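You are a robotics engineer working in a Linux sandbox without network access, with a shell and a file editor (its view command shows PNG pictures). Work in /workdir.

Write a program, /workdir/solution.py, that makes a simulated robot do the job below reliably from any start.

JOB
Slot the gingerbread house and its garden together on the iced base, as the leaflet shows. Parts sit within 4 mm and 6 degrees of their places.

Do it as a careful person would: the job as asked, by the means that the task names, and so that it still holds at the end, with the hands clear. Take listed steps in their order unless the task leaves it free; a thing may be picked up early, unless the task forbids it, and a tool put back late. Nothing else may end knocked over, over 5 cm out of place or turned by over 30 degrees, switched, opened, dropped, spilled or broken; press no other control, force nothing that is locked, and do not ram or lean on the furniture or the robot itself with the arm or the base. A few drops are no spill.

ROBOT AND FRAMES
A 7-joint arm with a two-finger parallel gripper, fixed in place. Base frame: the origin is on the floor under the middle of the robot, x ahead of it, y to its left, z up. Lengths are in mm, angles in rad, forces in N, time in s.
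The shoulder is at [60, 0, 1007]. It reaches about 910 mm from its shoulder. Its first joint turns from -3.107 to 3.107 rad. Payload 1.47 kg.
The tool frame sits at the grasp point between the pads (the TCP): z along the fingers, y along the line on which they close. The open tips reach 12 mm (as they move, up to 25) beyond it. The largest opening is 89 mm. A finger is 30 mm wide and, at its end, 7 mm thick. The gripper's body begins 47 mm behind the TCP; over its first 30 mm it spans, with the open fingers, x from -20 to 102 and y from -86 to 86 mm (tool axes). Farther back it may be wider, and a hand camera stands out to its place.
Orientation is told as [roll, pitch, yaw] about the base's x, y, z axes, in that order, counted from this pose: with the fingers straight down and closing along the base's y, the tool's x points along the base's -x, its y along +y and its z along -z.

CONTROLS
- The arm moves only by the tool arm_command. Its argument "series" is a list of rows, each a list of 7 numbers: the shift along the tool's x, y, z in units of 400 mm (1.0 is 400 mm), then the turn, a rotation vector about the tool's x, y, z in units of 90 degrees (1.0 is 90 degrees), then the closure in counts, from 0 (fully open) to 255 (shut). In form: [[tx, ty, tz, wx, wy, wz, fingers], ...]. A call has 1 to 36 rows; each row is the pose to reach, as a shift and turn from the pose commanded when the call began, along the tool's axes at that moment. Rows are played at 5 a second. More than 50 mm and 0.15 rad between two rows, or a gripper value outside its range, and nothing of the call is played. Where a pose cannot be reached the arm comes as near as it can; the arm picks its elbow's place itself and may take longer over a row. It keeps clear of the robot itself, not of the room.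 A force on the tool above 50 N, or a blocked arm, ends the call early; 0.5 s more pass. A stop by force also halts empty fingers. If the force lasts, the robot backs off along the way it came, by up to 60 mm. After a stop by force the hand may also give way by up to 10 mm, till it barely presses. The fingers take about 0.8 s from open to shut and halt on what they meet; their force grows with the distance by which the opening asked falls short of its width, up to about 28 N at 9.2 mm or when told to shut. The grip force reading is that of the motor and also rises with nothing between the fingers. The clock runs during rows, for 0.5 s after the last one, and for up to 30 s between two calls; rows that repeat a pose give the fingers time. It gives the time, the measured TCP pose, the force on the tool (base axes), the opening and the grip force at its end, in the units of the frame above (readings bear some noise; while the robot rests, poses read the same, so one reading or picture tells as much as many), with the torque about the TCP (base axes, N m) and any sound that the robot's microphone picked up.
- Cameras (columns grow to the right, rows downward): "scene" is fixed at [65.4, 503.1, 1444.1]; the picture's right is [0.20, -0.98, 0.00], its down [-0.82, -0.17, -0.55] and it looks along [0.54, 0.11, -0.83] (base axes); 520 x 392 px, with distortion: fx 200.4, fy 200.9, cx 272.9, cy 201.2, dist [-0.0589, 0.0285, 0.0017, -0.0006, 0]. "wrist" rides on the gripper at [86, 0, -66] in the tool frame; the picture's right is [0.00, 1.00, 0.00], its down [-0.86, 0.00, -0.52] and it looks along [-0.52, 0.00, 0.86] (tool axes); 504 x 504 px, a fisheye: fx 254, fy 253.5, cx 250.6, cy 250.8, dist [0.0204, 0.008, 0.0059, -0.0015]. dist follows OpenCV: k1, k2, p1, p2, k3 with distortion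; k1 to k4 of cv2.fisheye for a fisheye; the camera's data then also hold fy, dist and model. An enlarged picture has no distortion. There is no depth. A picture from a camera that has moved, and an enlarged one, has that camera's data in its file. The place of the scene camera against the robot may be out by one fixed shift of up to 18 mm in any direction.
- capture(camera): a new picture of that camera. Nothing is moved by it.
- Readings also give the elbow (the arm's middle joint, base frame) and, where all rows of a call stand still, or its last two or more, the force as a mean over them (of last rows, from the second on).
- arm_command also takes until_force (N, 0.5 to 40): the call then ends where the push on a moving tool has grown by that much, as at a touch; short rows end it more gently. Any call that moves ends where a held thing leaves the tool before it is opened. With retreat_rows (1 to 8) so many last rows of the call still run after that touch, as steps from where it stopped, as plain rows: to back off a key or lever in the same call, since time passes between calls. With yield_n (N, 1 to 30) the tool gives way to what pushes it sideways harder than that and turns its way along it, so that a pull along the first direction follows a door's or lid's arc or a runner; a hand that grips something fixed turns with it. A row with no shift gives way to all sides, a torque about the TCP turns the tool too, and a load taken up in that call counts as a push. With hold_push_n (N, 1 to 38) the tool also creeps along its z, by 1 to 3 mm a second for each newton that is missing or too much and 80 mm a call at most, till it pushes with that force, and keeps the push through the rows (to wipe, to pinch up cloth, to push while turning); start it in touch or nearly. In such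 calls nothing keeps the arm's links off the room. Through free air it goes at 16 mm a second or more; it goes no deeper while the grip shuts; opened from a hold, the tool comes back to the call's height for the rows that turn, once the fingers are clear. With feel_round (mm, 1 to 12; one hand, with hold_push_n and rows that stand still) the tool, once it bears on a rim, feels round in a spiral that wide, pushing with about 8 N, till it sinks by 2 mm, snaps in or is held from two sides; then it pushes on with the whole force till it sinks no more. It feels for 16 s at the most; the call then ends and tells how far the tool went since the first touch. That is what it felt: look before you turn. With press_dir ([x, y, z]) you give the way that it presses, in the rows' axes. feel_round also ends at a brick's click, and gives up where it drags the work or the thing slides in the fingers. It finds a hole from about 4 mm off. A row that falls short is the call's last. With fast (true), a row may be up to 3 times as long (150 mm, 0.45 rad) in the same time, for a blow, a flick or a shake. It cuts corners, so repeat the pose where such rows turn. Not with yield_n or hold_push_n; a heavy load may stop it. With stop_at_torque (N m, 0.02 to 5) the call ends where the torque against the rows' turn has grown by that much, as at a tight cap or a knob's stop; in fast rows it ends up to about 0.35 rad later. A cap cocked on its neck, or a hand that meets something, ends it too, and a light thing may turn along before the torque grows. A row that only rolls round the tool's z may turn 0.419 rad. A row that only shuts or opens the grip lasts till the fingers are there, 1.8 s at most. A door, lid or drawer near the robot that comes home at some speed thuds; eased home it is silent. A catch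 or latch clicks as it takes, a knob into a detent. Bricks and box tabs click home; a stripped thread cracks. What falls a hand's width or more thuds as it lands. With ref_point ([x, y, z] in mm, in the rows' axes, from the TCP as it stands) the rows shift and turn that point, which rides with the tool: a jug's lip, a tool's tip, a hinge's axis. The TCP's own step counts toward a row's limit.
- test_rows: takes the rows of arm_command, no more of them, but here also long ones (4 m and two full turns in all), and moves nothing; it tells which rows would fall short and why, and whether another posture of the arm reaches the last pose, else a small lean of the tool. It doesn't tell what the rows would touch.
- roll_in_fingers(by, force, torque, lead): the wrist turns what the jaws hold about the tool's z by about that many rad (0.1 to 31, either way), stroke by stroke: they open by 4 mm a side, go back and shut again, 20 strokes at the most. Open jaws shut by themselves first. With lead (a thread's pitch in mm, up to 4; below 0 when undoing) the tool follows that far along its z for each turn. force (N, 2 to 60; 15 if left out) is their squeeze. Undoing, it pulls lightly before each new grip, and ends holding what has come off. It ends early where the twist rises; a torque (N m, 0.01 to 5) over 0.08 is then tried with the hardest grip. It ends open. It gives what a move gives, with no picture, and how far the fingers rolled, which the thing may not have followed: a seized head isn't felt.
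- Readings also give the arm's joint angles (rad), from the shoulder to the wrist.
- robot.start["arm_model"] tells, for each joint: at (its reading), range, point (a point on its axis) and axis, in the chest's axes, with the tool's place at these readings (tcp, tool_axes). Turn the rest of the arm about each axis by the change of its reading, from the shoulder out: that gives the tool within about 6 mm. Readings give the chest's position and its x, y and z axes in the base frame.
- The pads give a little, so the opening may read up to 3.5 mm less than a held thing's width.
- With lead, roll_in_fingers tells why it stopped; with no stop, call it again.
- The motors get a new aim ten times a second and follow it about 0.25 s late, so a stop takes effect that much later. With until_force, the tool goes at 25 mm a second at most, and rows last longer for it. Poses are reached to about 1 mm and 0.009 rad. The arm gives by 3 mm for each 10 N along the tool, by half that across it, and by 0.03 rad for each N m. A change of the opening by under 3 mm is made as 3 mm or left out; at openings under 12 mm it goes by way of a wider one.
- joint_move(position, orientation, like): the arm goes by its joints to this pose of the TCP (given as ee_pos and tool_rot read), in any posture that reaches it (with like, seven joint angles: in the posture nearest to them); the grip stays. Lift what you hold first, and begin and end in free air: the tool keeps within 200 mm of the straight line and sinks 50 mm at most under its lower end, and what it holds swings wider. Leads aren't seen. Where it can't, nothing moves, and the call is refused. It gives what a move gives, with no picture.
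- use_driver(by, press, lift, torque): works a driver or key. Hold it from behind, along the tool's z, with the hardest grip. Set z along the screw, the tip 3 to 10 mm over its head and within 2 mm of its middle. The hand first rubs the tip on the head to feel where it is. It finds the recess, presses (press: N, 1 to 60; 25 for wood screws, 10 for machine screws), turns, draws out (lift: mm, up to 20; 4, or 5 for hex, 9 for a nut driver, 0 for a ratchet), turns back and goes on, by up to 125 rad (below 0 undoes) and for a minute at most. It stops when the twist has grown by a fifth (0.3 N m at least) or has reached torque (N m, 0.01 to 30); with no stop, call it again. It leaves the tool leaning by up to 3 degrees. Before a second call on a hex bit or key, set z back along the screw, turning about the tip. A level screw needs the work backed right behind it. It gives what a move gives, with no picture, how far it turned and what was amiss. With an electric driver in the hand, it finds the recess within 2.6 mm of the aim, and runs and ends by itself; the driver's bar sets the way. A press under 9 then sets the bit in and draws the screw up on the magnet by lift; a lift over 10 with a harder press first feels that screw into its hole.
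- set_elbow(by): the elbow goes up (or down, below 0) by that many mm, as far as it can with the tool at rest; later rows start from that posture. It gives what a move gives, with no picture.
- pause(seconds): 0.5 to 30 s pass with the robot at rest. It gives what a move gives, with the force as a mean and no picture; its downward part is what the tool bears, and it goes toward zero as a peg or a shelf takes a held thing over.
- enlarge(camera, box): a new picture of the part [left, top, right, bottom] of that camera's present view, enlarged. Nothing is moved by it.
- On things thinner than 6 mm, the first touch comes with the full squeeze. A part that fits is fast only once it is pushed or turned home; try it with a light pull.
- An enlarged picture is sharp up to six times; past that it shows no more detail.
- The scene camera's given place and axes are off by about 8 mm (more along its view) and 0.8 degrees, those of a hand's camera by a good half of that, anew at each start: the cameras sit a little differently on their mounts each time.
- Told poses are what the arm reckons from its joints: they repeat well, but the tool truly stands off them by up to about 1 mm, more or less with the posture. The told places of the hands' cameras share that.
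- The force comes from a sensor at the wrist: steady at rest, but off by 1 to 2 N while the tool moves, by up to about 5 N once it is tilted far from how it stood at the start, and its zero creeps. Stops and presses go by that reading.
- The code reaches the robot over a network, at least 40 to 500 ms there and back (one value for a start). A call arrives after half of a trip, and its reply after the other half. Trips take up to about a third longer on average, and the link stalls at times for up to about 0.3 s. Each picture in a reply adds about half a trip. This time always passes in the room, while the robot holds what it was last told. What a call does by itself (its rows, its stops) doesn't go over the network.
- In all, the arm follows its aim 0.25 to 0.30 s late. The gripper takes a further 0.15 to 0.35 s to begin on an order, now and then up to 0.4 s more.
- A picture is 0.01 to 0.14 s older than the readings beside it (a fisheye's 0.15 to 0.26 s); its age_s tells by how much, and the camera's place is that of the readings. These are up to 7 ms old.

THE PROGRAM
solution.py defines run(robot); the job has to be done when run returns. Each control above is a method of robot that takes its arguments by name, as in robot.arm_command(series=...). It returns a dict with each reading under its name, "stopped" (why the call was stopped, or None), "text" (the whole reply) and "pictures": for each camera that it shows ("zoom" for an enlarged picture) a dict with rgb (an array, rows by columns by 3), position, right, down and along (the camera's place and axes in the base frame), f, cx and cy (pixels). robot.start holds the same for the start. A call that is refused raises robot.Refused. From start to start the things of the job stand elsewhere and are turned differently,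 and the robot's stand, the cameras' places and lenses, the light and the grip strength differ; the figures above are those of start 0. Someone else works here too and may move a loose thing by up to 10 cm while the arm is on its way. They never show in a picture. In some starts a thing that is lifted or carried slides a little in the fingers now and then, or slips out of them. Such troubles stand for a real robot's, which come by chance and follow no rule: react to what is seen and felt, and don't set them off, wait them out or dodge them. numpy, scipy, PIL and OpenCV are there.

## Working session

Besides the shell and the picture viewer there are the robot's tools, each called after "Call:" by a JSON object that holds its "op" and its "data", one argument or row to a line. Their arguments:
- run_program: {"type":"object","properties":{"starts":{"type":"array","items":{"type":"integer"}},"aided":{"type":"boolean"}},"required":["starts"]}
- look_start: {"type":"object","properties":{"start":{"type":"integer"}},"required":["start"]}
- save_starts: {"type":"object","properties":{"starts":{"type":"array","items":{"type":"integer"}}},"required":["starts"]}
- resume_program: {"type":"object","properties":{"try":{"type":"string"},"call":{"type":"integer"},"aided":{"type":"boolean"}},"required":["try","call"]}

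Start 0 reads:
t: 0.0
ee_pos: [455.0, 36.9, 1047.6]
tool_rot: [0.0, 0.0, 0.0]
ft_force: [0.0, 0.0, 0.0]
ft_torque: [0.0, 0.0, 0.0]
gripper_width: 88.8
grip_force: 0.0
joint angles: [1.475, -0.714, -1.014, 2.058, -0.59, 1.524, -2.517]
elbow: [88.0, -174.1, 1247.2]
chest position: [-0.2, -0.0, 1006.9]
chest axes: [[1.0, 0.0004, 0.0], [-0.0004, 1.0, 0.0], [0.0, 0.0, 1.0]]
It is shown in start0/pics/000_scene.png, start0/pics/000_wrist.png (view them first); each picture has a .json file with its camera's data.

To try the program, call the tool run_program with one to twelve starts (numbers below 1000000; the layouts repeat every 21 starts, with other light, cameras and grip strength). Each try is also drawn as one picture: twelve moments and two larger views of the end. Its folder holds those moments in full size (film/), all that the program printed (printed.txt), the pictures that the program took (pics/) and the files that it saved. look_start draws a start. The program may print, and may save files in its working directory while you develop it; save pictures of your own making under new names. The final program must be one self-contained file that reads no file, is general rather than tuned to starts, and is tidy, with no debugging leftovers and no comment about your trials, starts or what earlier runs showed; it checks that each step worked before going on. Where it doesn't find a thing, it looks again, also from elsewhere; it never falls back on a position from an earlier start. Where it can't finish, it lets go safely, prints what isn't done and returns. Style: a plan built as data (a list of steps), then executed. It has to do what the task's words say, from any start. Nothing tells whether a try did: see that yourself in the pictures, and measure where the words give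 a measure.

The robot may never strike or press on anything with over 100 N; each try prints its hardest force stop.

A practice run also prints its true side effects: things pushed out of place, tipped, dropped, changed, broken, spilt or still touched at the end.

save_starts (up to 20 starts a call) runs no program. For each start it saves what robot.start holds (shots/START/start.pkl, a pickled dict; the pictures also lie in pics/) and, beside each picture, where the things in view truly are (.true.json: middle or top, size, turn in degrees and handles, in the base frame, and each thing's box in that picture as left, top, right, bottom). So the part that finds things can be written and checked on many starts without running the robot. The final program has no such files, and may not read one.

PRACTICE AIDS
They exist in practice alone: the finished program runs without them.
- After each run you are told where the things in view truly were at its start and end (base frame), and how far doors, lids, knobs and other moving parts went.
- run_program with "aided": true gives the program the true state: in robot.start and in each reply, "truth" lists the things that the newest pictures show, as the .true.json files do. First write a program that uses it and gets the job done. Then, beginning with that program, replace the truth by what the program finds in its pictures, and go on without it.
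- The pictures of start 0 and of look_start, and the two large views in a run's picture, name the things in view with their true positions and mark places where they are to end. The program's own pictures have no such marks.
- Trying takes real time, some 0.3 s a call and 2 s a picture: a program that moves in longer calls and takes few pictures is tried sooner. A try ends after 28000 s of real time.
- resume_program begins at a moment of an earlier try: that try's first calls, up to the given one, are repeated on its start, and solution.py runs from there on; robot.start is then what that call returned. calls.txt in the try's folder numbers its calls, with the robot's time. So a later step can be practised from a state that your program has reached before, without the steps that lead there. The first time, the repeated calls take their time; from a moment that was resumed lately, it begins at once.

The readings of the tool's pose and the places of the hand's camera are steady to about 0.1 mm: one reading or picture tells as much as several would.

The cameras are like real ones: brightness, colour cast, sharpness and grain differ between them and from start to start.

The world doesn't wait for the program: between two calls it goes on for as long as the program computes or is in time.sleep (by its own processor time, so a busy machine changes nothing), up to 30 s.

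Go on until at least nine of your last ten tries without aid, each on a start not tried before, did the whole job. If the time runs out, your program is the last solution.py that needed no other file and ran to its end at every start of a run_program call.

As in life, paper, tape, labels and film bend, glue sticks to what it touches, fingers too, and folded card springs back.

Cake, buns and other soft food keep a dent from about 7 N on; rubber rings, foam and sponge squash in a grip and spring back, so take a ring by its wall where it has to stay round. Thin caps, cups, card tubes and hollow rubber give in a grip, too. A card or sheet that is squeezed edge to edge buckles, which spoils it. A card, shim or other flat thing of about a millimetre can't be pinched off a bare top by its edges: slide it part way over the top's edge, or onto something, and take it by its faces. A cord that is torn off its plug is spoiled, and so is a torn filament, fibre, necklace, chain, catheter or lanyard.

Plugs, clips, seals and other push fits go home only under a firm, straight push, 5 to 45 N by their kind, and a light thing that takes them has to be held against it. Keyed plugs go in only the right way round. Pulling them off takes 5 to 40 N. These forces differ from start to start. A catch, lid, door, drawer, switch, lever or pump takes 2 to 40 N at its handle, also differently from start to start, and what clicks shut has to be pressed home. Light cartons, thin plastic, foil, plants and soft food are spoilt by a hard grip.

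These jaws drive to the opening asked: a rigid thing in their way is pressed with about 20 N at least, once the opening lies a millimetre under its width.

```bash
cd /workdir; ls -laR . | head -50; cat start0/pics/*.json; nproc; python3 -c "import cv2, scipy, numpy; print(cv2.__version__, scipy.__version__, numpy.__version__)"
```

```text
.:
total 16
drwxr-xr-x  4 agent agent 4096 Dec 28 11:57 .
drwxr-xr-x 22 root  root  4096 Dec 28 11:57 ..
drwxr-xr-x  2 agent agent 4096 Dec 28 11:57 pics
drwxr-xr-x  3 agent agent 4096 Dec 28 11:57 start0

./pics:
total 8
drwxr-xr-x 2 agent agent 4096 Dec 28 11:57 .
drwxr-xr-x 4 agent agent 4096 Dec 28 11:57 ..

./start0:
total 12
drwxr-xr-x 3 agent agent 4096 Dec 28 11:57 .
drwxr-xr-x 4 agent agent 4096 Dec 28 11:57 ..
drwxr-xr-x 2 agent agent 4096 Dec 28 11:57 pics

./start0/pics:
total 716
drwxr-xr-x 2 agent agent   4096 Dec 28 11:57 .
drwxr-xr-x 3 agent agent   4096 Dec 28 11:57 ..
-rw-r--r-- 1 agent agent    273 Jan  1  1970 000_scene.json
-rw-r--r-- 1 agent agent 337728 Jan  1  1970 000_scene.png
-rw-r--r-- 1 agent agent    269 Jan  1  1970 000_wrist.json
-rw-r--r-- 1 agent agent 374604 Jan  1  1970 000_wrist.png
{"position": [65.4, 503.1, 1444.1], "right": [0.1984, -0.9801, 0.0], "down": [-0.8174, -0.1655, -0.5518], "along": [0.5408, 0.1095, -0.834], "f": 200.4, "cx": 272.9, "cy": 201.2, "fy": 200.9, "dist": [-0.0589, 0.0285, 0.0017, -0.0006, 0], "model": "radial", "age_s": 0.103}{"position": [368.6, 36.6, 1114.0], "right": [-0.0001, 1.0, -0.0006], "down": [0.8557, 0.0004, 0.5175], "along": [0.5175, -0.0004, -0.8557], "f": 254.0, "cx": 250.6, "cy": 250.8, "fy": 253.5, "dist": [0.0204, 0.008, 0.0059, -0.0015], "model": "fisheye", "age_s": 0.223}2
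4.12.0 1.16.1 2.3.5
```

View /workdir/start0/pics/000_scene.png

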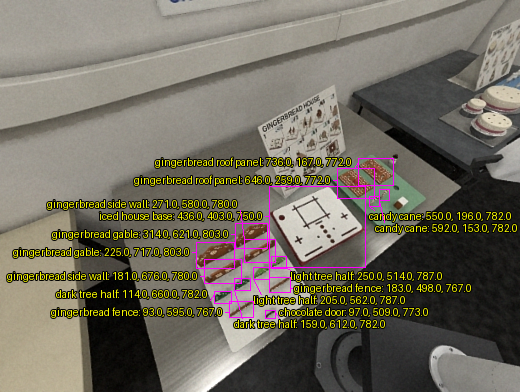

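View /workdir/start0/pics/000_wrist.png

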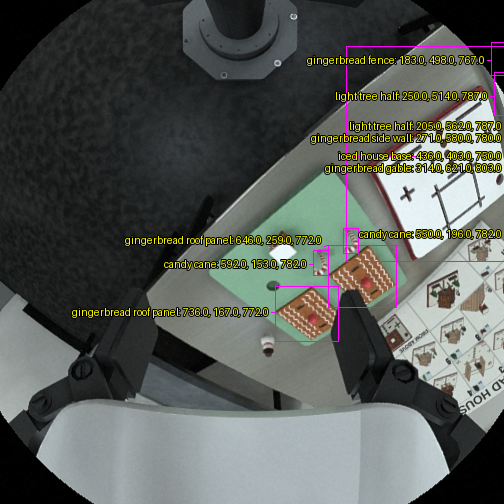

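Call:
{"op": "save_starts", "data": {
  "starts": [0,1,2,3,4,5,6,7,8,9,10]
}}

```text
shots/0: start.pkl, pics/000_scene.true.json, pics/000_wrist.true.json
shots/1: start.pkl, pics/000_scene.true.json, pics/000_wrist.true.json
shots/2: start.pkl, pics/000_scene.true.json, pics/000_wrist.true.json
shots/3: start.pkl, pics/000_scene.true.json, pics/000_wrist.true.json
shots/4: start.pkl, pics/000_scene.true.json, pics/000_wrist.true.json
shots/5: start.pkl, pics/000_scene.true.json, pics/000_wrist.true.json
shots/6: start.pkl, pics/000_scene.true.json, pics/000_wrist.true.json
shots/7: start.pkl, pics/000_scene.true.json, pics/000_wrist.true.json
shots/8: start.pkl, pics/000_scene.true.json, pics/000_wrist.true.json
shots/9: start.pkl, pics/000_scene.true.json, pics/000_wrist.true.json
shots/10: start.pkl, pics/000_scene.true.json, pics/000_wrist.true.json
```

```bash
cd /workdir; ls -R shots | head -30; cat shots/0/pics/*.true.json; python3 -c "
import pickle
d=pickle.load(open('shots/0/start.pkl','rb'))
for k,v in d.items():
    if k!='pictures': print(k,':',v)
    else:
        for c,p in v.items(): print(c,{a:(b if a!='rgb' else b.shape) for a,b in p.items()})
"
```

```text
shots:
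0
1
10
2
3
4
5
6
7
8
9

shots/0:
pics
start.pkl

shots/0/pics:
000_scene.json
000_scene.png
000_scene.true.json
000_wrist.json
000_wrist.png
000_wrist.true.json

shots/1:
pics
start.pkl

shots/1/pics:
{"time_s": 0.0, "things": [{"name": "iced house base", "centre": [436.0, 403.0, 750.0], "size": [280.0, 230.0, 21.0], "yaw": -50.0, "tilt": 0, "foot_top_z": [740.0, 761.0], "box": [269, 186, 365, 267]}, {"name": "gingerbread side wall", "centre": [181.0, 676.0, 780.0], "size": [112.0, 6.0, 62.0], "yaw": -47.0, "tilt": 0, "foot_top_z": [749.0, 811.0], "box": [204, 259, 241, 283]}, {"name": "gingerbread gable", "centre": [225.0, 717.0, 803.0], "size": [120.0, 6.0, 108.0], "yaw": -47.0, "tilt": 0, "foot_top_z": [749.0, 857.0], "box": [196, 242, 234, 268]}, {"name": "dark tree half", "centre": [114.0, 660.0, 782.0], "size": [54.0, 6.0, 66.0], "yaw": -47.0, "tilt": 0, "foot_top_z": [749.0, 815.0], "box": [214, 291, 231, 303]}, {"name": "light tree half", "centre": [205.0, 562.0, 787.0], "size": [54.0, 6.0, 76.0], "yaw": -47.0, "tilt": 0, "foot_top_z": [749.0, 825.0], "box": [253, 267, 269, 279]}, {"name": "gingerbread fence", "centre": [93.0, 595.0, 767.0], "size": [70.0, 6.0, 36.0], "yaw": -47.0, "tilt": 0, "foot_top_z": [749.0, 785.0], "box": [229, 301, 253, 317]}, {"name": "gingerbread roof panel", "centre": [646.0, 259.0, 772.0], "size": [90.0, 124.0, 24.0], "yaw": -46.0, "tilt": 0, "foot_top_z": [760.0, 784.0], "box": [337, 168, 374, 198]}, {"name": "candy cane", "centre": [550.0, 196.0, 782.0], "size": [28.0, 8.0, 66.0], "yaw": -46.0, "tilt": 2, "foot_top_z": [748.0, 816.0], "box": [369, 196, 379, 206]}, {"name": "gingerbread side wall", "centre": [271.0, 580.0, 780.0], "size": [112.0, 6.0, 62.0], "yaw": -47.0, "tilt": 0, "foot_top_z": [749.0, 811.0], "box": [244, 239, 275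, 262]}, {"name": "gingerbread gable", "centre": [314.0, 621.0, 803.0], "size": [120.0, 6.0, 108.0], "yaw": -47.0, "tilt": 0, "foot_top_z": [749.0, 857.0], "box": [235, 223, 267, 248]}, {"name": "dark tree half", "centre": [159.0, 612.0, 782.0], "size": [54.0, 6.0, 66.0], "yaw": -47.0, "tilt": 0, "foot_top_z": [749.0, 815.0], "box": [234, 278, 250, 290]}, {"name": "light tree half", "centre": [250.0, 514.0, 787.0], "size": [54.0, 6.0, 76.0], "yaw": -47.0, "tilt": 0, "foot_top_z": [749.0, 825.0], "box": [271, 256, 286, 268]}, {"name": "gingerbread fence", "centre": [183.0, 498.0, 767.0], "size": [70.0, 6.0, 36.0], "yaw": -47.0, "tilt": 0, "foot_top_z": [749.0, 785.0], "box": [269, 277, 290, 292]}, {"name": "gingerbread roof panel", "centre": [736.0, 167.0, 772.0], "size": [90.0, 124.0, 24.0], "yaw": -46.0, "tilt": 0, "foot_top_z": [760.0, 784.0], "box": [358, 158, 393, 185]}, {"name": "candy cane", "centre": [592.0, 153.0, 782.0], "size": [28.0, 8.0, 66.0], "yaw": -46.0, "tilt": 2, "foot_top_z": [748.0, 816.0], "box": [379, 189, 389, 200]}, {"name": "chocolate door", "centre": [97.0, 509.0, 773.0], "size": [30.0, 6.0, 49.0], "yaw": -47.0, "tilt": 0, "foot_top_z": [749.0, 798.0], "box": [265, 310, 275, 318]}]}{"time_s": 0.0, "things": [{"name": "iced house base", "centre": [436.0, 403.0, 750.0], "size": [280.0, 230.0, 21.0], "yaw": -50.0, "tilt": 0, "foot_top_z": [740.0, 761.0], "box": [346, 46, 512, 261]}, {"name": "gingerbread side wall", "centre": [181.0, 676.0, 780.0], "size": [112.0, 6.0, 62.0], "yaw": -47.0, "tilt": 0, "foot_top_z": [749.0, 811.0]}, {"name": "gingerbread gable", "centre": [225.0, 717.0, 803.0], "size": [120.0, 6.0, 108.0], "yaw": -47.0, "tilt": 0, "foot_top_z": [749.0, 857.0]}, {"name": "dark tree half", "centre": [114.0, 660.0, 782.0], "size": [54.0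, 6.0, 66.0], "yaw": -47.0, "tilt": 0, "foot_top_z": [749.0, 815.0]}, {"name": "light tree half", "centre": [205.0, 562.0, 787.0], "size": [54.0, 6.0, 76.0], "yaw": -47.0, "tilt": 0, "foot_top_z": [749.0, 825.0], "box": [520, 80, 524, 86]}, {"name": "gingerbread fence", "centre": [93.0, 595.0, 767.0], "size": [70.0, 6.0, 36.0], "yaw": -47.0, "tilt": 0, "foot_top_z": [749.0, 785.0]}, {"name": "gingerbread roof panel", "centre": [646.0, 259.0, 772.0], "size": [90.0, 124.0, 24.0], "yaw": -46.0, "tilt": 0, "foot_top_z": [760.0, 784.0], "box": [328, 245, 396, 307]}, {"name": "candy cane", "centre": [550.0, 196.0, 782.0], "size": [28.0, 8.0, 66.0], "yaw": -46.0, "tilt": 2, "foot_top_z": [748.0, 816.0], "box": [343, 228, 358, 253]}, {"name": "gingerbread side wall", "centre": [271.0, 580.0, 780.0], "size": [112.0, 6.0, 62.0], "yaw": -47.0, "tilt": 0, "foot_top_z": [749.0, 811.0], "box": [504, 94, 540, 139]}, {"name": "gingerbread gable", "centre": [314.0, 621.0, 803.0], "size": [120.0, 6.0, 108.0], "yaw": -47.0, "tilt": 0, "foot_top_z": [749.0, 857.0], "box": [510, 119, 545, 164]}, {"name": "dark tree half", "centre": [159.0, 612.0, 782.0], "size": [54.0, 6.0, 66.0], "yaw": -47.0, "tilt": 0, "foot_top_z": [749.0, 815.0]}, {"name": "light tree half", "centre": [250.0, 514.0, 787.0], "size": [54.0, 6.0, 76.0], "yaw": -47.0, "tilt": 0, "foot_top_z": [749.0, 825.0], "box": [494, 72, 533, 115]}, {"name": "gingerbread fence", "centre": [183.0, 498.0, 767.0], "size": [70.0, 6.0, 36.0], "yaw": -47.0, "tilt": 0, "foot_top_z": [749.0, 785.0], "box": [491, 42, 520, 75]}, {"name": "gingerbread roof panel", "centre": [736.0, 167.0, 772.0], "size": [90.0, 124.0, 24.0], "yaw": -46.0, "tilt": 0, "foot_top_z": [760.0, 784.0], "box": [275, 286, 338, 341]}, {"name": "candy cane", "centre": [592.0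, 153.0, 782.0], "size": [28.0, 8.0, 66.0], "yaw": -46.0, "tilt": 2, "foot_top_z": [748.0, 816.0], "box": [313, 250, 328, 275]}, {"name": "chocolate door", "centre": [97.0, 509.0, 773.0], "size": [30.0, 6.0, 49.0], "yaw": -47.0, "tilt": 0, "foot_top_z": [749.0, 798.0]}]}stopped : None
text : t: 0.0
ee_pos: [455.0, 36.9, 1047.6]
tool_rot: [0.0, 0.0, 0.0]
ft_force: [0.0, 0.0, 0.0]
ft_torque: [0.0, 0.0, 0.0]
gripper_width: 88.8
grip_force: 0.0
joint angles: [1.475, -0.714, -1.014, 2.058, -0.59, 1.524, -2.517]
elbow: [88.0, -174.1, 1247.2]
chest position: [-0.2, -0.0, 1006.9]
chest axes: [[1.0, 0.0004, 0.0], [-0.0004, 1.0, 0.0], [0.0, 0.0, 1.0]]
t : 0.0
ee_pos : [455.0, 36.9, 1047.6]
tool_rot : [0.0, 0.0, 0.0]
ft_force : [0.0, 0.0, 0.0]
ft_torque : [0.0, 0.0, 0.0]
gripper_width : 88.8
grip_force : 0.0
joint angles : [1.475, -0.714, -1.014, 2.058, -0.59, 1.524, -2.517]
elbow : [88.0, -174.1, 1247.2]
chest position : [-0.2, -0.0, 1006.9]
chest axes : [[1.0, 0.0004, 0.0], [-0.0004, 1.0, 0.0], [0.0, 0.0, 1.0]]
scene {'position': array([  65.4,  503.1, 1444.1]), 'right': array([ 0.1984, -0.9801,  0.    ]), 'down': array([-0.8174, -0.1655, -0.5518]), 'along': array([ 0.5408,  0.1095, -0.834 ]), 'f': 200.4, 'cx': 272.9, 'cy': 201.2, 'fy': 200.9, 'dist': array([-0.0589,  0.0285,  0.0017, -0.0006,  0.    ]), 'model': 'radial', 'age_s': 0.103, 'rgb': (392, 520, 3)}
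wrist {'position': array([ 368.6,   36.6, 1114. ]), 'right': array([-1.e-04,  1.e+00, -6.e-04]), 'down': array([8.557e-01, 4.000e-04, 5.175e-01]), 'along': array([ 5.175e-01, -4.000e-04, -8.557e-01]), 'f': 254.0, 'cx': 250.6, 'cy': 250.8, 'fy': 253.5, 'dist': array([ 0.0204,  0.008 ,  0.0059, -0.0015]), 'model': 'fisheye', 'age_s': 0.223, 'rgb': (504, 504, 3)}
arm_model : {'at': [1.47445, -0.71314, -1.01439, 2.05705, -0.58992, 1.52385, -2.51676], 'range': [[-3.05433, 3.05433], [-2.02458, 2.05949], [-3.05433, 3.05433], [-0.05236, 3.15905], [-3.05433, 3.05433], [-1.65806, 3.10669], [-3.05433, 3.05433]], 'point': [[60.0, 0.0, 0.0], [60.0, 0.0, 0.0], [41.6, -190.8, 221.6], [88.0, -174.2, 239.7], [393.3, -7.5, 287.7], [393.3, -7.5, 287.7], [454.9, 36.8, 190.6]], 'axis': [[0.0, 0.0, 1.0], [-0.9954, 0.0962, 0.0], [-0.0629, -0.6512, 0.7563], [-0.4639, 0.69, 0.5556], [0.8107, 0.5836, -0.0479], [-0.5842, 0.8116, -0.0001], [-0.0007, -0.0007, -1.0]], 'slides': [False, False, False, False, False, False, False], 'tcp': [454.8, 36.7, 40.8], 'tool_axes': [[-1.0, 0.0008, 0.0007], [0.0008, 1.0, -0.0007], [-0.0007, -0.0007, -1.0]]}
```

```bash
cd /workdir; cat > solution.py <<'E'
import numpy as np
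def run(robot):
    for b in ([250,80,370,200],[255,85,315,145],[300,85,360,145],[265,135,325,195],[300,130,360,190],[265,180,370,285],[185,215,310,340],[325,140,430,245]):
        r=robot.enlarge(camera='scene',box=b)
        p=r['pictures']
        print(r['text'])
        for k,v in p.items(): print(k,{a:(c if a!='rgb' else c.shape) for a,c in v.items()})
    r=robot.enlarge(camera='wrist',box=[240,180,400,340])
    for k,v in r['pictures'].items(): print(k,{a:(c if a!='rgb' else c.shape) for a,c in v.items()})
    print(r.keys())
    print(r.get('truth'))
    print(dir(robot))
E
python3 - <<'E'
import json
for s in range(11):
    d=json.load(open(f'/workdir/shots/{s}/pics/000_scene.true.json'))
    print('---',s)
    for t in d['things']: print({k:v for k,v in t.items() if k not in('box',)}) if s<3 else None
    print([ (t['name'],t['centre'],t['yaw']) for t in d['things'] if 'base' in t['name']], len(d['things']))
E
```

```text
--- 0
{'name': 'iced house base', 'centre': [436.0, 403.0, 750.0], 'size': [280.0, 230.0, 21.0], 'yaw': -50.0, 'tilt': 0, 'foot_top_z': [740.0, 761.0]}
{'name': 'gingerbread side wall', 'centre': [181.0, 676.0, 780.0], 'size': [112.0, 6.0, 62.0], 'yaw': -47.0, 'tilt': 0, 'foot_top_z': [749.0, 811.0]}
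{'name': 'gingerbread gable', 'centre': [225.0, 717.0, 803.0], 'size': [120.0, 6.0, 108.0], 'yaw': -47.0, 'tilt': 0, 'foot_top_z': [749.0, 857.0]}
{'name': 'dark tree half', 'centre': [114.0, 660.0, 782.0], 'size': [54.0, 6.0, 66.0], 'yaw': -47.0, 'tilt': 0, 'foot_top_z': [749.0, 815.0]}
{'name': 'light tree half', 'centre': [205.0, 562.0, 787.0], 'size': [54.0, 6.0, 76.0], 'yaw': -47.0, 'tilt': 0, 'foot_top_z': [749.0, 825.0]}
{'name': 'gingerbread fence', 'centre': [93.0, 595.0, 767.0], 'size': [70.0, 6.0, 36.0], 'yaw': -47.0, 'tilt': 0, 'foot_top_z': [749.0, 785.0]}
{'name': 'gingerbread roof panel', 'centre': [646.0, 259.0, 772.0], 'size': [90.0, 124.0, 24.0], 'yaw': -46.0, 'tilt': 0, 'foot_top_z': [760.0, 784.0]}
{'name': 'candy cane', 'centre': [550.0, 196.0, 782.0], 'size': [28.0, 8.0, 66.0], 'yaw': -46.0, 'tilt': 2, 'foot_top_z': [748.0, 816.0]}
{'name': 'gingerbread side wall', 'centre': [271.0, 580.0, 780.0], 'size': [112.0, 6.0, 62.0], 'yaw': -47.0, 'tilt': 0, 'foot_top_z': [749.0, 811.0]}
{'name': 'gingerbread gable', 'centre': [314.0, 621.0, 803.0], 'size': [120.0, 6.0, 108.0], 'yaw': -47.0, 'tilt': 0, 'foot_top_z': [749.0, 857.0]}
{'name': 'dark tree half', 'centre': [159.0, 612.0, 782.0], 'size': [54.0, 6.0, 66.0], 'yaw': -47.0, 'tilt': 0, 'foot_top_z': [749.0, 815.0]}
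{'name': 'light tree half', 'centre': [250.0, 514.0, 787.0], 'size': [54.0, 6.0, 76.0], 'yaw': -47.0, 'tilt': 0, 'foot_top_z': [749.0, 825.0]}
{'name': 'gingerbread fence', 'centre': [183.0, 498.0, 767.0], 'size': [70.0, 6.0, 36.0], 'yaw': -47.0, 'tilt': 0, 'foot_top_z': [749.0, 785.0]}
{'name': 'gingerbread roof panel', 'centre': [736.0, 167.0, 772.0], 'size': [90.0, 124.0, 24.0], 'yaw': -46.0, 'tilt': 0, 'foot_top_z': [760.0, 784.0]}
{'name': 'candy cane', 'centre': [592.0, 153.0, 782.0], 'size': [28.0, 8.0, 66.0], 'yaw': -46.0, 'tilt': 2, 'foot_top_z': [748.0, 816.0]}
{'name': 'chocolate door', 'centre': [97.0, 509.0, 773.0], 'size': [30.0, 6.0, 49.0], 'yaw': -47.0, 'tilt': 0, 'foot_top_z': [749.0, 798.0]}
[('iced house base', [436.0, 403.0, 750.0], -50.0)] 16
--- 1
{'name': 'iced house base', 'centre': [456.0, 467.0, 750.0], 'size': [280.0, 230.0, 21.0], 'yaw': -39.0, 'tilt': 0, 'foot_top_z': [740.0, 761.0]}
{'name': 'gingerbread side wall', 'centre': [180.0, 752.0, 780.0], 'size': [112.0, 6.0, 62.0], 'yaw': -38.0, 'tilt': 0, 'foot_top_z': [749.0, 811.0]}
{'name': 'gingerbread gable', 'centre': [216.0, 800.0, 803.0], 'size': [120.0, 6.0, 108.0], 'yaw': -38.0, 'tilt': 0, 'foot_top_z': [749.0, 857.0]}
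{'name': 'dark tree half', 'centre': [116.0, 725.0, 782.0], 'size': [54.0, 6.0, 66.0], 'yaw': -38.0, 'tilt': 0, 'foot_top_z': [749.0, 815.0]}
{'name': 'light tree half', 'centre': [222.0, 644.0, 787.0], 'size': [54.0, 6.0, 76.0], 'yaw': -38.0, 'tilt': 0, 'foot_top_z': [749.0, 825.0]}
{'name': 'gingerbread fence', 'centre': [106.0, 657.0, 767.0], 'size': [70.0, 6.0, 36.0], 'yaw': -38.0, 'tilt': 0, 'foot_top_z': [749.0, 785.0]}
{'name': 'gingerbread roof panel', 'centre': [639.0, 290.0, 772.0], 'size': [90.0, 124.0, 24.0], 'yaw': -43.0, 'tilt': 0, 'foot_top_z': [760.0, 784.0]}
{'name': 'candy cane', 'centre': [546.0, 221.0, 782.0], 'size': [28.0, 8.0, 66.0], 'yaw': -43.0, 'tilt': 2, 'foot_top_z': [748.0, 816.0]}
{'name': 'gingerbread side wall', 'centre': [284.0, 672.0, 780.0], 'size': [112.0, 6.0, 62.0], 'yaw': -38.0, 'tilt': 0, 'foot_top_z': [749.0, 811.0]}
{'name': 'gingerbread gable', 'centre': [321.0, 719.0, 803.0], 'size': [120.0, 6.0, 108.0], 'yaw': -38.0, 'tilt': 0, 'foot_top_z': [749.0, 857.0]}
{'name': 'dark tree half', 'centre': [168.0, 685.0, 782.0], 'size': [54.0, 6.0, 66.0], 'yaw': -38.0, 'tilt': 0, 'foot_top_z': [749.0, 815.0]}
{'name': 'light tree half', 'centre': [274.0, 603.0, 787.0], 'size': [54.0, 6.0, 76.0], 'yaw': -38.0, 'tilt': 0, 'foot_top_z': [749.0, 825.0]}
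{'name': 'gingerbread fence', 'centre': [211.0, 577.0, 767.0], 'size': [70.0, 6.0, 36.0], 'yaw': -38.0, 'tilt': 0, 'foot_top_z': [749.0, 785.0]}
{'name': 'gingerbread roof panel', 'centre': [733.0, 203.0, 772.0], 'size': [90.0, 124.0, 24.0], 'yaw': -43.0, 'tilt': 0, 'foot_top_z': [760.0, 784.0]}
{'name': 'candy cane', 'centre': [590.0, 181.0, 782.0], 'size': [28.0, 8.0, 66.0], 'yaw': -43.0, 'tilt': 2, 'foot_top_z': [748.0, 816.0]}
{'name': 'chocolate door', 'centre': [125.0, 573.0, 773.0], 'size': [30.0, 6.0, 49.0], 'yaw': -38.0, 'tilt': 0, 'foot_top_z': [749.0, 798.0]}
[('iced house base', [456.0, 467.0, 750.0], -39.0)] 16
--- 2
{'name': 'iced house base', 'centre': [410.0, 432.0, 750.0], 'size': [280.0, 230.0, 21.0], 'yaw': 137.0, 'tilt': 0, 'foot_top_z': [740.0, 761.0]}
{'name': 'gingerbread side wall', 'centre': [157.0, 773.0, 780.0], 'size': [112.0, 6.0, 62.0], 'yaw': -48.0, 'tilt': 0, 'foot_top_z': [749.0, 811.0]}
{'name': 'gingerbread gable', 'centre': [202.0, 814.0, 803.0], 'size': [120.0, 6.0, 108.0], 'yaw': -48.0, 'tilt': 0, 'foot_top_z': [749.0, 857.0]}
{'name': 'dark tree half', 'centre': [90.0, 758.0, 782.0], 'size': [54.0, 6.0, 66.0], 'yaw': -48.0, 'tilt': 0, 'foot_top_z': [749.0, 815.0]}
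{'name': 'light tree half', 'centre': [180.0, 659.0, 787.0], 'size': [54.0, 6.0, 76.0], 'yaw': -48.0, 'tilt': 0, 'foot_top_z': [749.0, 825.0]}
{'name': 'gingerbread fence', 'centre': [68.0, 693.0, 767.0], 'size': [70.0, 6.0, 36.0], 'yaw': -48.0, 'tilt': 0, 'foot_top_z': [749.0, 785.0]}
{'name': 'gingerbread roof panel', 'centre': [605.0, 274.0, 772.0], 'size': [90.0, 124.0, 24.0], 'yaw': -45.0, 'tilt': 0, 'foot_top_z': [760.0, 784.0]}
{'name': 'candy cane', 'centre': [510.0, 209.0, 782.0], 'size': [28.0, 8.0, 66.0], 'yaw': -45.0, 'tilt': 2, 'foot_top_z': [748.0, 816.0]}
{'name': 'gingerbread side wall', 'centre': [246.0, 675.0, 780.0], 'size': [112.0, 6.0, 62.0], 'yaw': -48.0, 'tilt': 0, 'foot_top_z': [749.0, 811.0]}
{'name': 'gingerbread gable', 'centre': [290.0, 716.0, 803.0], 'size': [120.0, 6.0, 108.0], 'yaw': -48.0, 'tilt': 0, 'foot_top_z': [749.0, 857.0]}
{'name': 'dark tree half', 'centre': [134.0, 709.0, 782.0], 'size': [54.0, 6.0, 66.0], 'yaw': -48.0, 'tilt': 0, 'foot_top_z': [749.0, 815.0]}
{'name': 'light tree half', 'centre': [224.0, 610.0, 787.0], 'size': [54.0, 6.0, 76.0], 'yaw': -48.0, 'tilt': 0, 'foot_top_z': [749.0, 825.0]}
{'name': 'gingerbread fence', 'centre': [157.0, 595.0, 767.0], 'size': [70.0, 6.0, 36.0], 'yaw': -48.0, 'tilt': 0, 'foot_top_z': [749.0, 785.0]}
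{'name': 'gingerbread roof panel', 'centre': [696.0, 184.0, 772.0], 'size': [90.0, 124.0, 24.0], 'yaw': -45.0, 'tilt': 0, 'foot_top_z': [760.0, 784.0]}
{'name': 'candy cane', 'centre': [552.0, 167.0, 782.0], 'size': [28.0, 8.0, 66.0], 'yaw': -45.0, 'tilt': 2, 'foot_top_z': [748.0, 816.0]}
{'name': 'chocolate door', 'centre': [72.0, 607.0, 773.0], 'size': [30.0, 6.0, 49.0], 'yaw': -48.0, 'tilt': 0, 'foot_top_z': [749.0, 798.0]}
[('iced house base', [410.0, 432.0, 750.0], 137.0)] 16
--- 3
[('iced house base', [429.0, 365.0, 750.0], -51.0)] 16
--- 4
[('iced house base', [526.0, 57.0, 750.0], -92.0)] 16
--- 5
[('iced house base', [510.0, 115.0, 750.0], -90.0)] 16
--- 6
[('iced house base', [473.0, 120.0, 750.0], 180.0)] 16
--- 7
[('iced house base', [448.0, 396.0, 750.0], -40.0)] 16
--- 8
[('iced house base', [530.0, 199.0, 750.0], -53.0)] 16
--- 9
[('iced house base', [378.0, 401.0, 750.0], -145.0)] 16
--- 10
[('iced house base', [448.0, 327.0, 750.0], -45.0)] 16
```

Call:
{"op": "run_program", "data": {
  "starts": [0],
  "aided": true
}}

```text
start 0: the program ran to its end; ended at 4 s after 9 calls; force stops 0; side effects: none; picture: runs/002_start0/film.png
truly, at the start (base frame, mm): iced house base middle [436.0, 403.0, 750.0], turned -50.0 degrees; gingerbread side wall middle [181.0, 676.0, 780.0], turned -47.0 degrees; gingerbread gable middle [225.0, 717.0, 803.0], turned -47.0 degrees; dark tree half middle [114.0, 660.0, 782.0], turned -47.0 degrees; light tree half middle [205.0, 562.0, 787.0], turned -47.0 degrees; gingerbread fence middle [93.0, 595.0, 767.0], turned -47.0 degrees; gingerbread roof panel middle [646.0, 259.0, 772.0], turned -46.0 degrees; candy cane middle [550.0, 196.0, 782.0], turned -46.0 degrees; gingerbread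 side wall middle [271.0, 580.0, 780.0], turned -47.0 degrees; gingerbread gable middle [314.0, 621.0, 803.0], turned -47.0 degrees; dark tree half middle [159.0, 612.0, 782.0], turned -47.0 degrees; light tree half middle [250.0, 514.0, 787.0], turned -47.0 degrees; gingerbread fence middle [183.0, 498.0, 767.0], turned -47.0 degrees; gingerbread roof panel middle [736.0, 167.0, 772.0], turned -46.0 degrees; candy cane middle [592.0, 153.0, 782.0], turned -46.0 degrees; chocolate door middle [97.0, 509.0, 773.0], turned -47.0 degrees
truly, at the end (base frame, mm): iced house base middle [436.0, 403.0, 750.0], turned -50.0 degrees; gingerbread side wall middle [181.0, 676.0, 780.0], turned -47.0 degrees; gingerbread gable middle [225.0, 717.0, 803.0], turned -47.0 degrees; dark tree half middle [114.0, 660.0, 782.0], turned -47.0 degrees; light tree half middle [205.0, 562.0, 787.0], turned -47.0 degrees; gingerbread fence middle [93.0, 595.0, 767.0], turned -47.0 degrees; gingerbread roof panel middle [646.0, 259.0, 772.0], turned -46.0 degrees; candy cane middle [550.0, 196.0, 782.0], turned -46.0 degrees; gingerbread side wall middle [271.0, 580.0, 780.0], turned -47.0 degrees; gingerbread gable middle [314.0, 621.0, 803.0], turned -47.0 degrees; dark tree half middle [159.0, 612.0, 782.0], turned -47.0 degrees; light tree half middle [250.0, 514.0, 787.0], turned -47.0 degrees; gingerbread fence middle [183.0, 498.0, 767.0], turned -47.0 degrees; gingerbread roof panel middle [736.0, 167.0, 772.0], turned -46.0 degrees; candy cane middle [592.0, 153.0, 782.0], turned -46.0 degrees; chocolate door middle [97.0, 509.0, 773.0], turned -47.0 degrees
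0]}, {'name': 'gingerbread gable', 'centre': [225.0, 717.0, 803.0], 'size': [120.0, 6.0, 108.0], 'yaw': -47.0, 'tilt': 0, 'foot_top_z': [749.0, 857.0]}, {'name': 'dark tree half', 'centre': [114.0, 660.0, 782.0], 'size': [54.0, 6.0, 66.0], 'yaw': -47.0, 'tilt': 0, 'foot_top_z': [749.0, 815.0]}, {'name': 'light tree half', 'centre': [205.0, 562.0, 787.0], 'size': [54.0, 6.0, 76.0], 'yaw': -47.0, 'tilt': 0, 'foot_top_z': [749.0, 825.0]}, {'name': 'gingerbread fence', 'centre': [93.0, 595.0, 767.0], 'size': [70.0, 6.0, 36.0], 'yaw': -47.0, 'tilt': 0, 'foot_top_z': [749.0, 785.0]}, {'name': 'gingerbread roof panel', 'centre': [646.0, 259.0, 772.0], 'size': [90.0, 124.0, 24.0], 'yaw': -46.0, 'tilt': 0, 'foot_top_z': [760.0, 784.0]}, {'name': 'candy cane', 'centre': [550.0, 196.0, 782.0], 'size': [28.0, 8.0, 66.0], 'yaw': -46.0, 'tilt': 2, 'foot_top_z': [748.0, 816.0]}, {'name': 'gingerbread side wall', 'centre': [271.0, 580.0, 780.0], 'size': [112.0, 6.0, 62.0], 'yaw': -47.0, 'tilt': 0, 'foot_top_z': [749.0, 811.0]}, {'name': 'gingerbread gable', 'centre': [314.0, 621.0, 803.0], 'size': [120.0, 6.0, 108.0], 'yaw': -47.0, 'tilt': 0, 'foot_top_z': [749.0, 857.0]}, {'name': 'dark tree half', 'centre': [159.0, 612.0, 782.0], 'size': [54.0, 6.0, 66.0], 'yaw': -47.0, 'tilt': 0, 'foot_top_z': [749.0, 815.0]}, {'name': 'light tree half', 'centre': [250.0, 514.0, 787.0], 'size': [54.0, 6.0, 76.0], 'yaw': -47.0, 'tilt': 0, 'foot_top_z': [749.0, 825.0]}, {'name': 'gingerbread fence', 'centre': [183.0, 498.0, 767.0], 'size': [70.0, 6.0, 36.0], 'yaw': -47.0, 'tilt': 0, 'foot_top_z': [749.0, 785.0]}, {'name': 'gingerbread roof panel', 'centre': [736.0, 167.0, 772.0], 'size': [90.0, 124.0, 24.0], 'yaw': -46.0, 'tilt': 0, 'foot_top_z': [760.0, 784.0]}, {'name': 'candy cane', 'centre': [592.0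, 153.0, 782.0], 'size': [28.0, 8.0, 66.0], 'yaw': -46.0, 'tilt': 2, 'foot_top_z': [748.0, 816.0]}, {'name': 'chocolate door', 'centre': [97.0, 509.0, 773.0], 'size': [30.0, 6.0, 49.0], 'yaw': -47.0, 'tilt': 0, 'foot_top_z': [749.0, 798.0]}]
['Refused', '__class__', '__delattr__', '__dict__', '__dir__', '__doc__', '__eq__', '__firstlineno__', '__format__', '__ge__', '__getattr__', '__getattribute__', '__getstate__', '__gt__', '__hash__', '__init__', '__init_subclass__', '__le__', '__lt__', '__module__', '__ne__', '__new__', '__reduce__', '__reduce_ex__', '__repr__', '__setattr__', '__sizeof__', '__static_attributes__', '__str__', '__subclasshook__', '__weakref__', '_answer', '_n', 'start']
```

```bash
cd /workdir; ls -R runs/002_start0 | head -80; cut -c1-600 runs/002_start0/printed.txt | head -40; cat runs/002_start0/calls.txt
```

```text
runs/002_start0:
calls.txt
film
film.png
pics
printed.txt
solution.py

runs/002_start0/film:
00_0s.png
01_0s.png
02_0s.png
03_0s.png
04_0s.png
05_0s.png
06_4s.png
07_4s.png
08_4s.png
09_4s.png
10_4s.png
11_4s.png

runs/002_start0/pics:
000_scene.json
000_scene.png
000_wrist.json
000_wrist.png
001_zoom.json
001_zoom.png
002_zoom.json
002_zoom.png
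003_zoom.json
003_zoom.png
004_zoom.json
004_zoom.png
005_zoom.json
005_zoom.png
006_zoom.json
006_zoom.png
007_zoom.json
007_zoom.png
008_zoom.json
008_zoom.png
009_zoom.json
009_zoom.png
3.17 times; it has an f, cx and cy of its own
zoom {'position': array([  65.4,  503.1, 1444.1]), 'right': array([ 0.1984, -0.9801,  0.    ]), 'down': array([-0.8174, -0.1655, -0.5518]), 'along': array([ 0.5408,  0.1095, -0.834 ]), 'f': 635.2, 'cx': 138.3, 'cy': 395.3, 'age_s': 0.117, 'rgb': (392, 520, 3)}
6.30 times; it has an f, cx and cy of its own
zoom {'position': array([  65.4,  503.1, 1444.1]), 'right': array([ 0.1984, -0.9801,  0.    ]), 'down': array([-0.8174, -0.1655, -0.5518]), 'along': array([ 0.5408,  0.1095, -0.834 ]), 'f': 1261.6, 'cx': 181.5, 'cy': 746.6, 'age_s': 0.112, 'rgb': (392, 520, 3)}
6.24 times; it has an f, cx and cy of its own
zoom {'position': array([  65.4,  503.1, 1444.1]), 'right': array([ 0.1984, -0.9801,  0.    ]), 'down': array([-0.8174, -0.1655, -0.5518]), 'along': array([ 0.5408,  0.1095, -0.834 ]), 'f': 1249.6, 'cx': -104.3, 'cy': 743.7, 'age_s': 0.108, 'rgb': (392, 520, 3)}
6.46 times; it has an f, cx and cy of its own
zoom {'position': array([  65.4,  503.1, 1444.1]), 'right': array([ 0.1984, -0.9801,  0.    ]), 'down': array([-0.8174, -0.1655, -0.5518]), 'along': array([ 0.5408,  0.1095, -0.834 ]), 'f': 1295.3, 'cx': 115.1, 'cy': 431.8, 'age_s': 0.104, 'rgb': (392, 520, 3)}
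6.39 times; it has an f, cx and cy of its own
zoom {'position': array([  65.4,  503.1, 1444.1]), 'right': array([ 0.1984, -0.9801,  0.    ]), 'down': array([-0.8174, -0.1655, -0.5518]), 'along': array([ 0.5408,  0.1095, -0.834 ]), 'f': 1281.0, 'cx': -110.4, 'cy': 462.9, 'age_s': 0.109, 'rgb': (392, 520, 3)}
3.67 times; it has an f, cx and cy of its own
zoom {'position': array([  65.4,  503.1, 1444.1]), 'right': array([ 0.1984, -0.9801,  0.    ]), 'down': array([-0.8174, -0.1655, -0.5518]), 'along': array([ 0.5408,  0.1095, -0.834 ]), 'f': 736.3, 'cx': 92.5, 'cy': 78.9, 'age_s': 0.128, 'rgb': (392, 520, 3)}
3.06 times; it has an f, cx and cy of its own
zoom {'position': array([  65.4,  503.1, 1444.1]), 'right': array([ 0.1984, -0.9801,  0.    ]), 'down': array([-0.8174, -0.1655, -0.5518]), 'along': array([ 0.5408,  0.1095, -0.834 ]), 'f': 613.2, 'cx': 339.5, 'cy': -42.1, 'age_s': 0.114, 'rgb': (392, 520, 3)}
3.63 times; it has an f, cx and cy of its own
zoom {'position': array([  65.4,  503.1, 1444.1]), 'right': array([ 0.1984, -0.9801,  0.    ]), 'down': array([-0.8174, -0.1655, -0.5518]), 'along': array([ 0.5408,  0.1095, -0.834 ]), 'f': 727.0, 'cx': -129.2, 'cy': 229.3, 'age_s': 0.132, 'rgb': (392, 520, 3)}
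zoom {'position': array([ 368.6,   36.4, 1114. ]), 'right': array([ 3.e-04,  1.e+00, -6.e-04]), 'down': array([8.557e-01, 1.000e-04, 5.175e-01]), 'along': array([ 5.175e-01, -6.000e-04, -8.557e-01]), 'f': 685.5, 'cx': 29.9, 'cy': 220.6, 'age_s': 0.235, 'rgb': (504, 504, 3)}
dict_keys(['stopped', 'text', '2.70 times; it has an f, cx and cy of its own', 'truth', 'pictures'])
[{'name': 'iced house base', 'centre': [436.0, 403.0, 750.0], 'size': [280.0, 230.0, 21.0], 'yaw': -50.0, 'tilt': 0, 'foot_top_z': [740.0, 761.0]}, {'name': 'gingerbread side wall', 'centre': [181.0, 676.0, 780.0], 'size': [112.0, 6.0, 62.0], 'yaw': -47.0, 'tilt': 0, 'foot_top_z': [749.0, 811.0]}, {'name': 'gingerbread gable', 'centre': [225.0, 717.0, 803.0], 'size': [120.0, 6.0, 108.0], 'yaw': -47.0, 'tilt': 0, 'foot_top_z': [749.0, 857.0]}, {'name': 'dark tree half', 'centre': [114.0, 660.0, 782.0], 'size': [54.0, 6.0, 66.0], 'yaw': -47.0, 'tilt': 0, 'foot_top_z': [749.0, 815.0]}, {'name': '
['Refused', '__class__', '__delattr__', '__dict__', '__dir__', '__doc__', '__eq__', '__firstlineno__', '__format__', '__ge__', '__getattr__', '__getattribute__', '__getstate__', '__gt__', '__hash__', '__init__', '__init_subclass__', '__le__', '__lt__', '__module__', '__ne__', '__new__', '__reduce__', '__reduce_ex__', '__repr__', '__setattr__', '__sizeof__', '__static_attributes__', '__str__', '__subclasshook__', '__weakref__', '_answer', '_n', 'start']
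1 0.2 s enlarge
2 0.6 s enlarge
3 1.1 s enlarge
4 1.6 s enlarge
5 2.0 s enlarge
6 2.5 s enlarge
7 2.9 s enlarge
8 3.4 s enlarge
9 3.9 s enlarge
```

View /workdir/runs/002_start0/film.png

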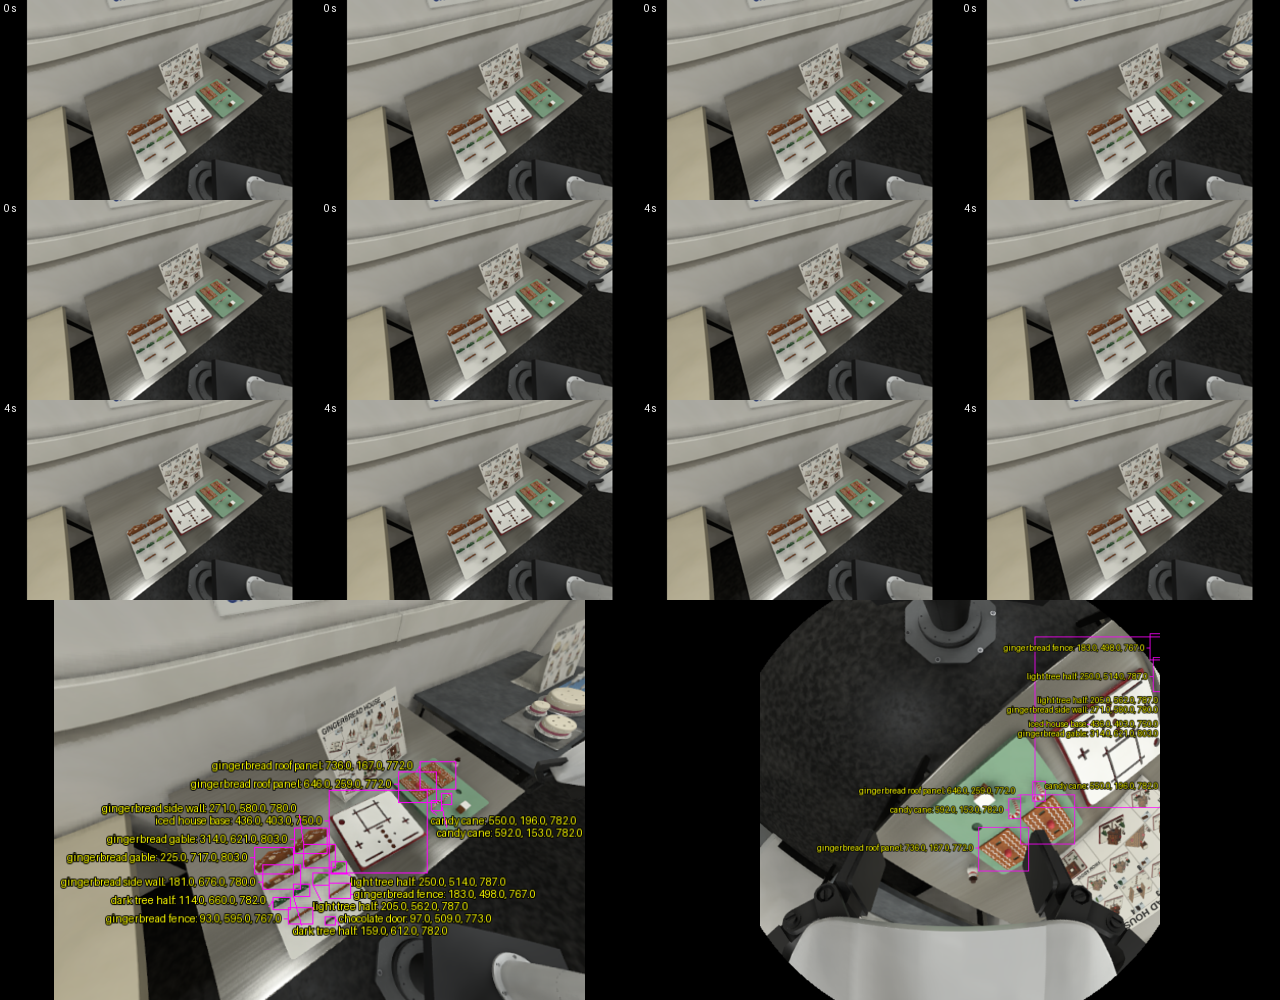

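```bash
cd /workdir; mkdir -p v; cat > mont.py <<'E'
import sys,cv2,numpy as np
def mont(files,out,cols=2,scale=1.0):
    ims=[cv2.imread(f) if isinstance(f,str) else f for f in files]
    ims=[cv2.resize(i,None,fx=scale,fy=scale,interpolation=cv2.INTER_CUBIC if scale>1 else cv2.INTER_AREA) for i in ims]
    h=max(i.shape[0] for i in ims); w=max(i.shape[1] for i in ims)
    rows=(len(ims)+cols-1)//cols
    M=np.zeros((rows*h,cols*w,3),np.uint8)
    for k,i in enumerate(ims):
        M[k//cols*h:k//cols*h+i.shape[0],k%cols*w:k%cols*w+i.shape[1]]=i
    cv2.imwrite(out,M)
if __name__=='__main__':
    mont(sys.argv[4:],sys.argv[1],int(sys.argv[2]),float(sys.argv[3]))
E
P=runs/002_start0/pics; python3 mont.py v/a.png 2 1.5 $P/00{2,3,4,5}_zoom.png;  python3 mont.py v/b.png 2 1.4 $P/00{6,7,8,9}_zoom.png
```

```text
(no output)
```

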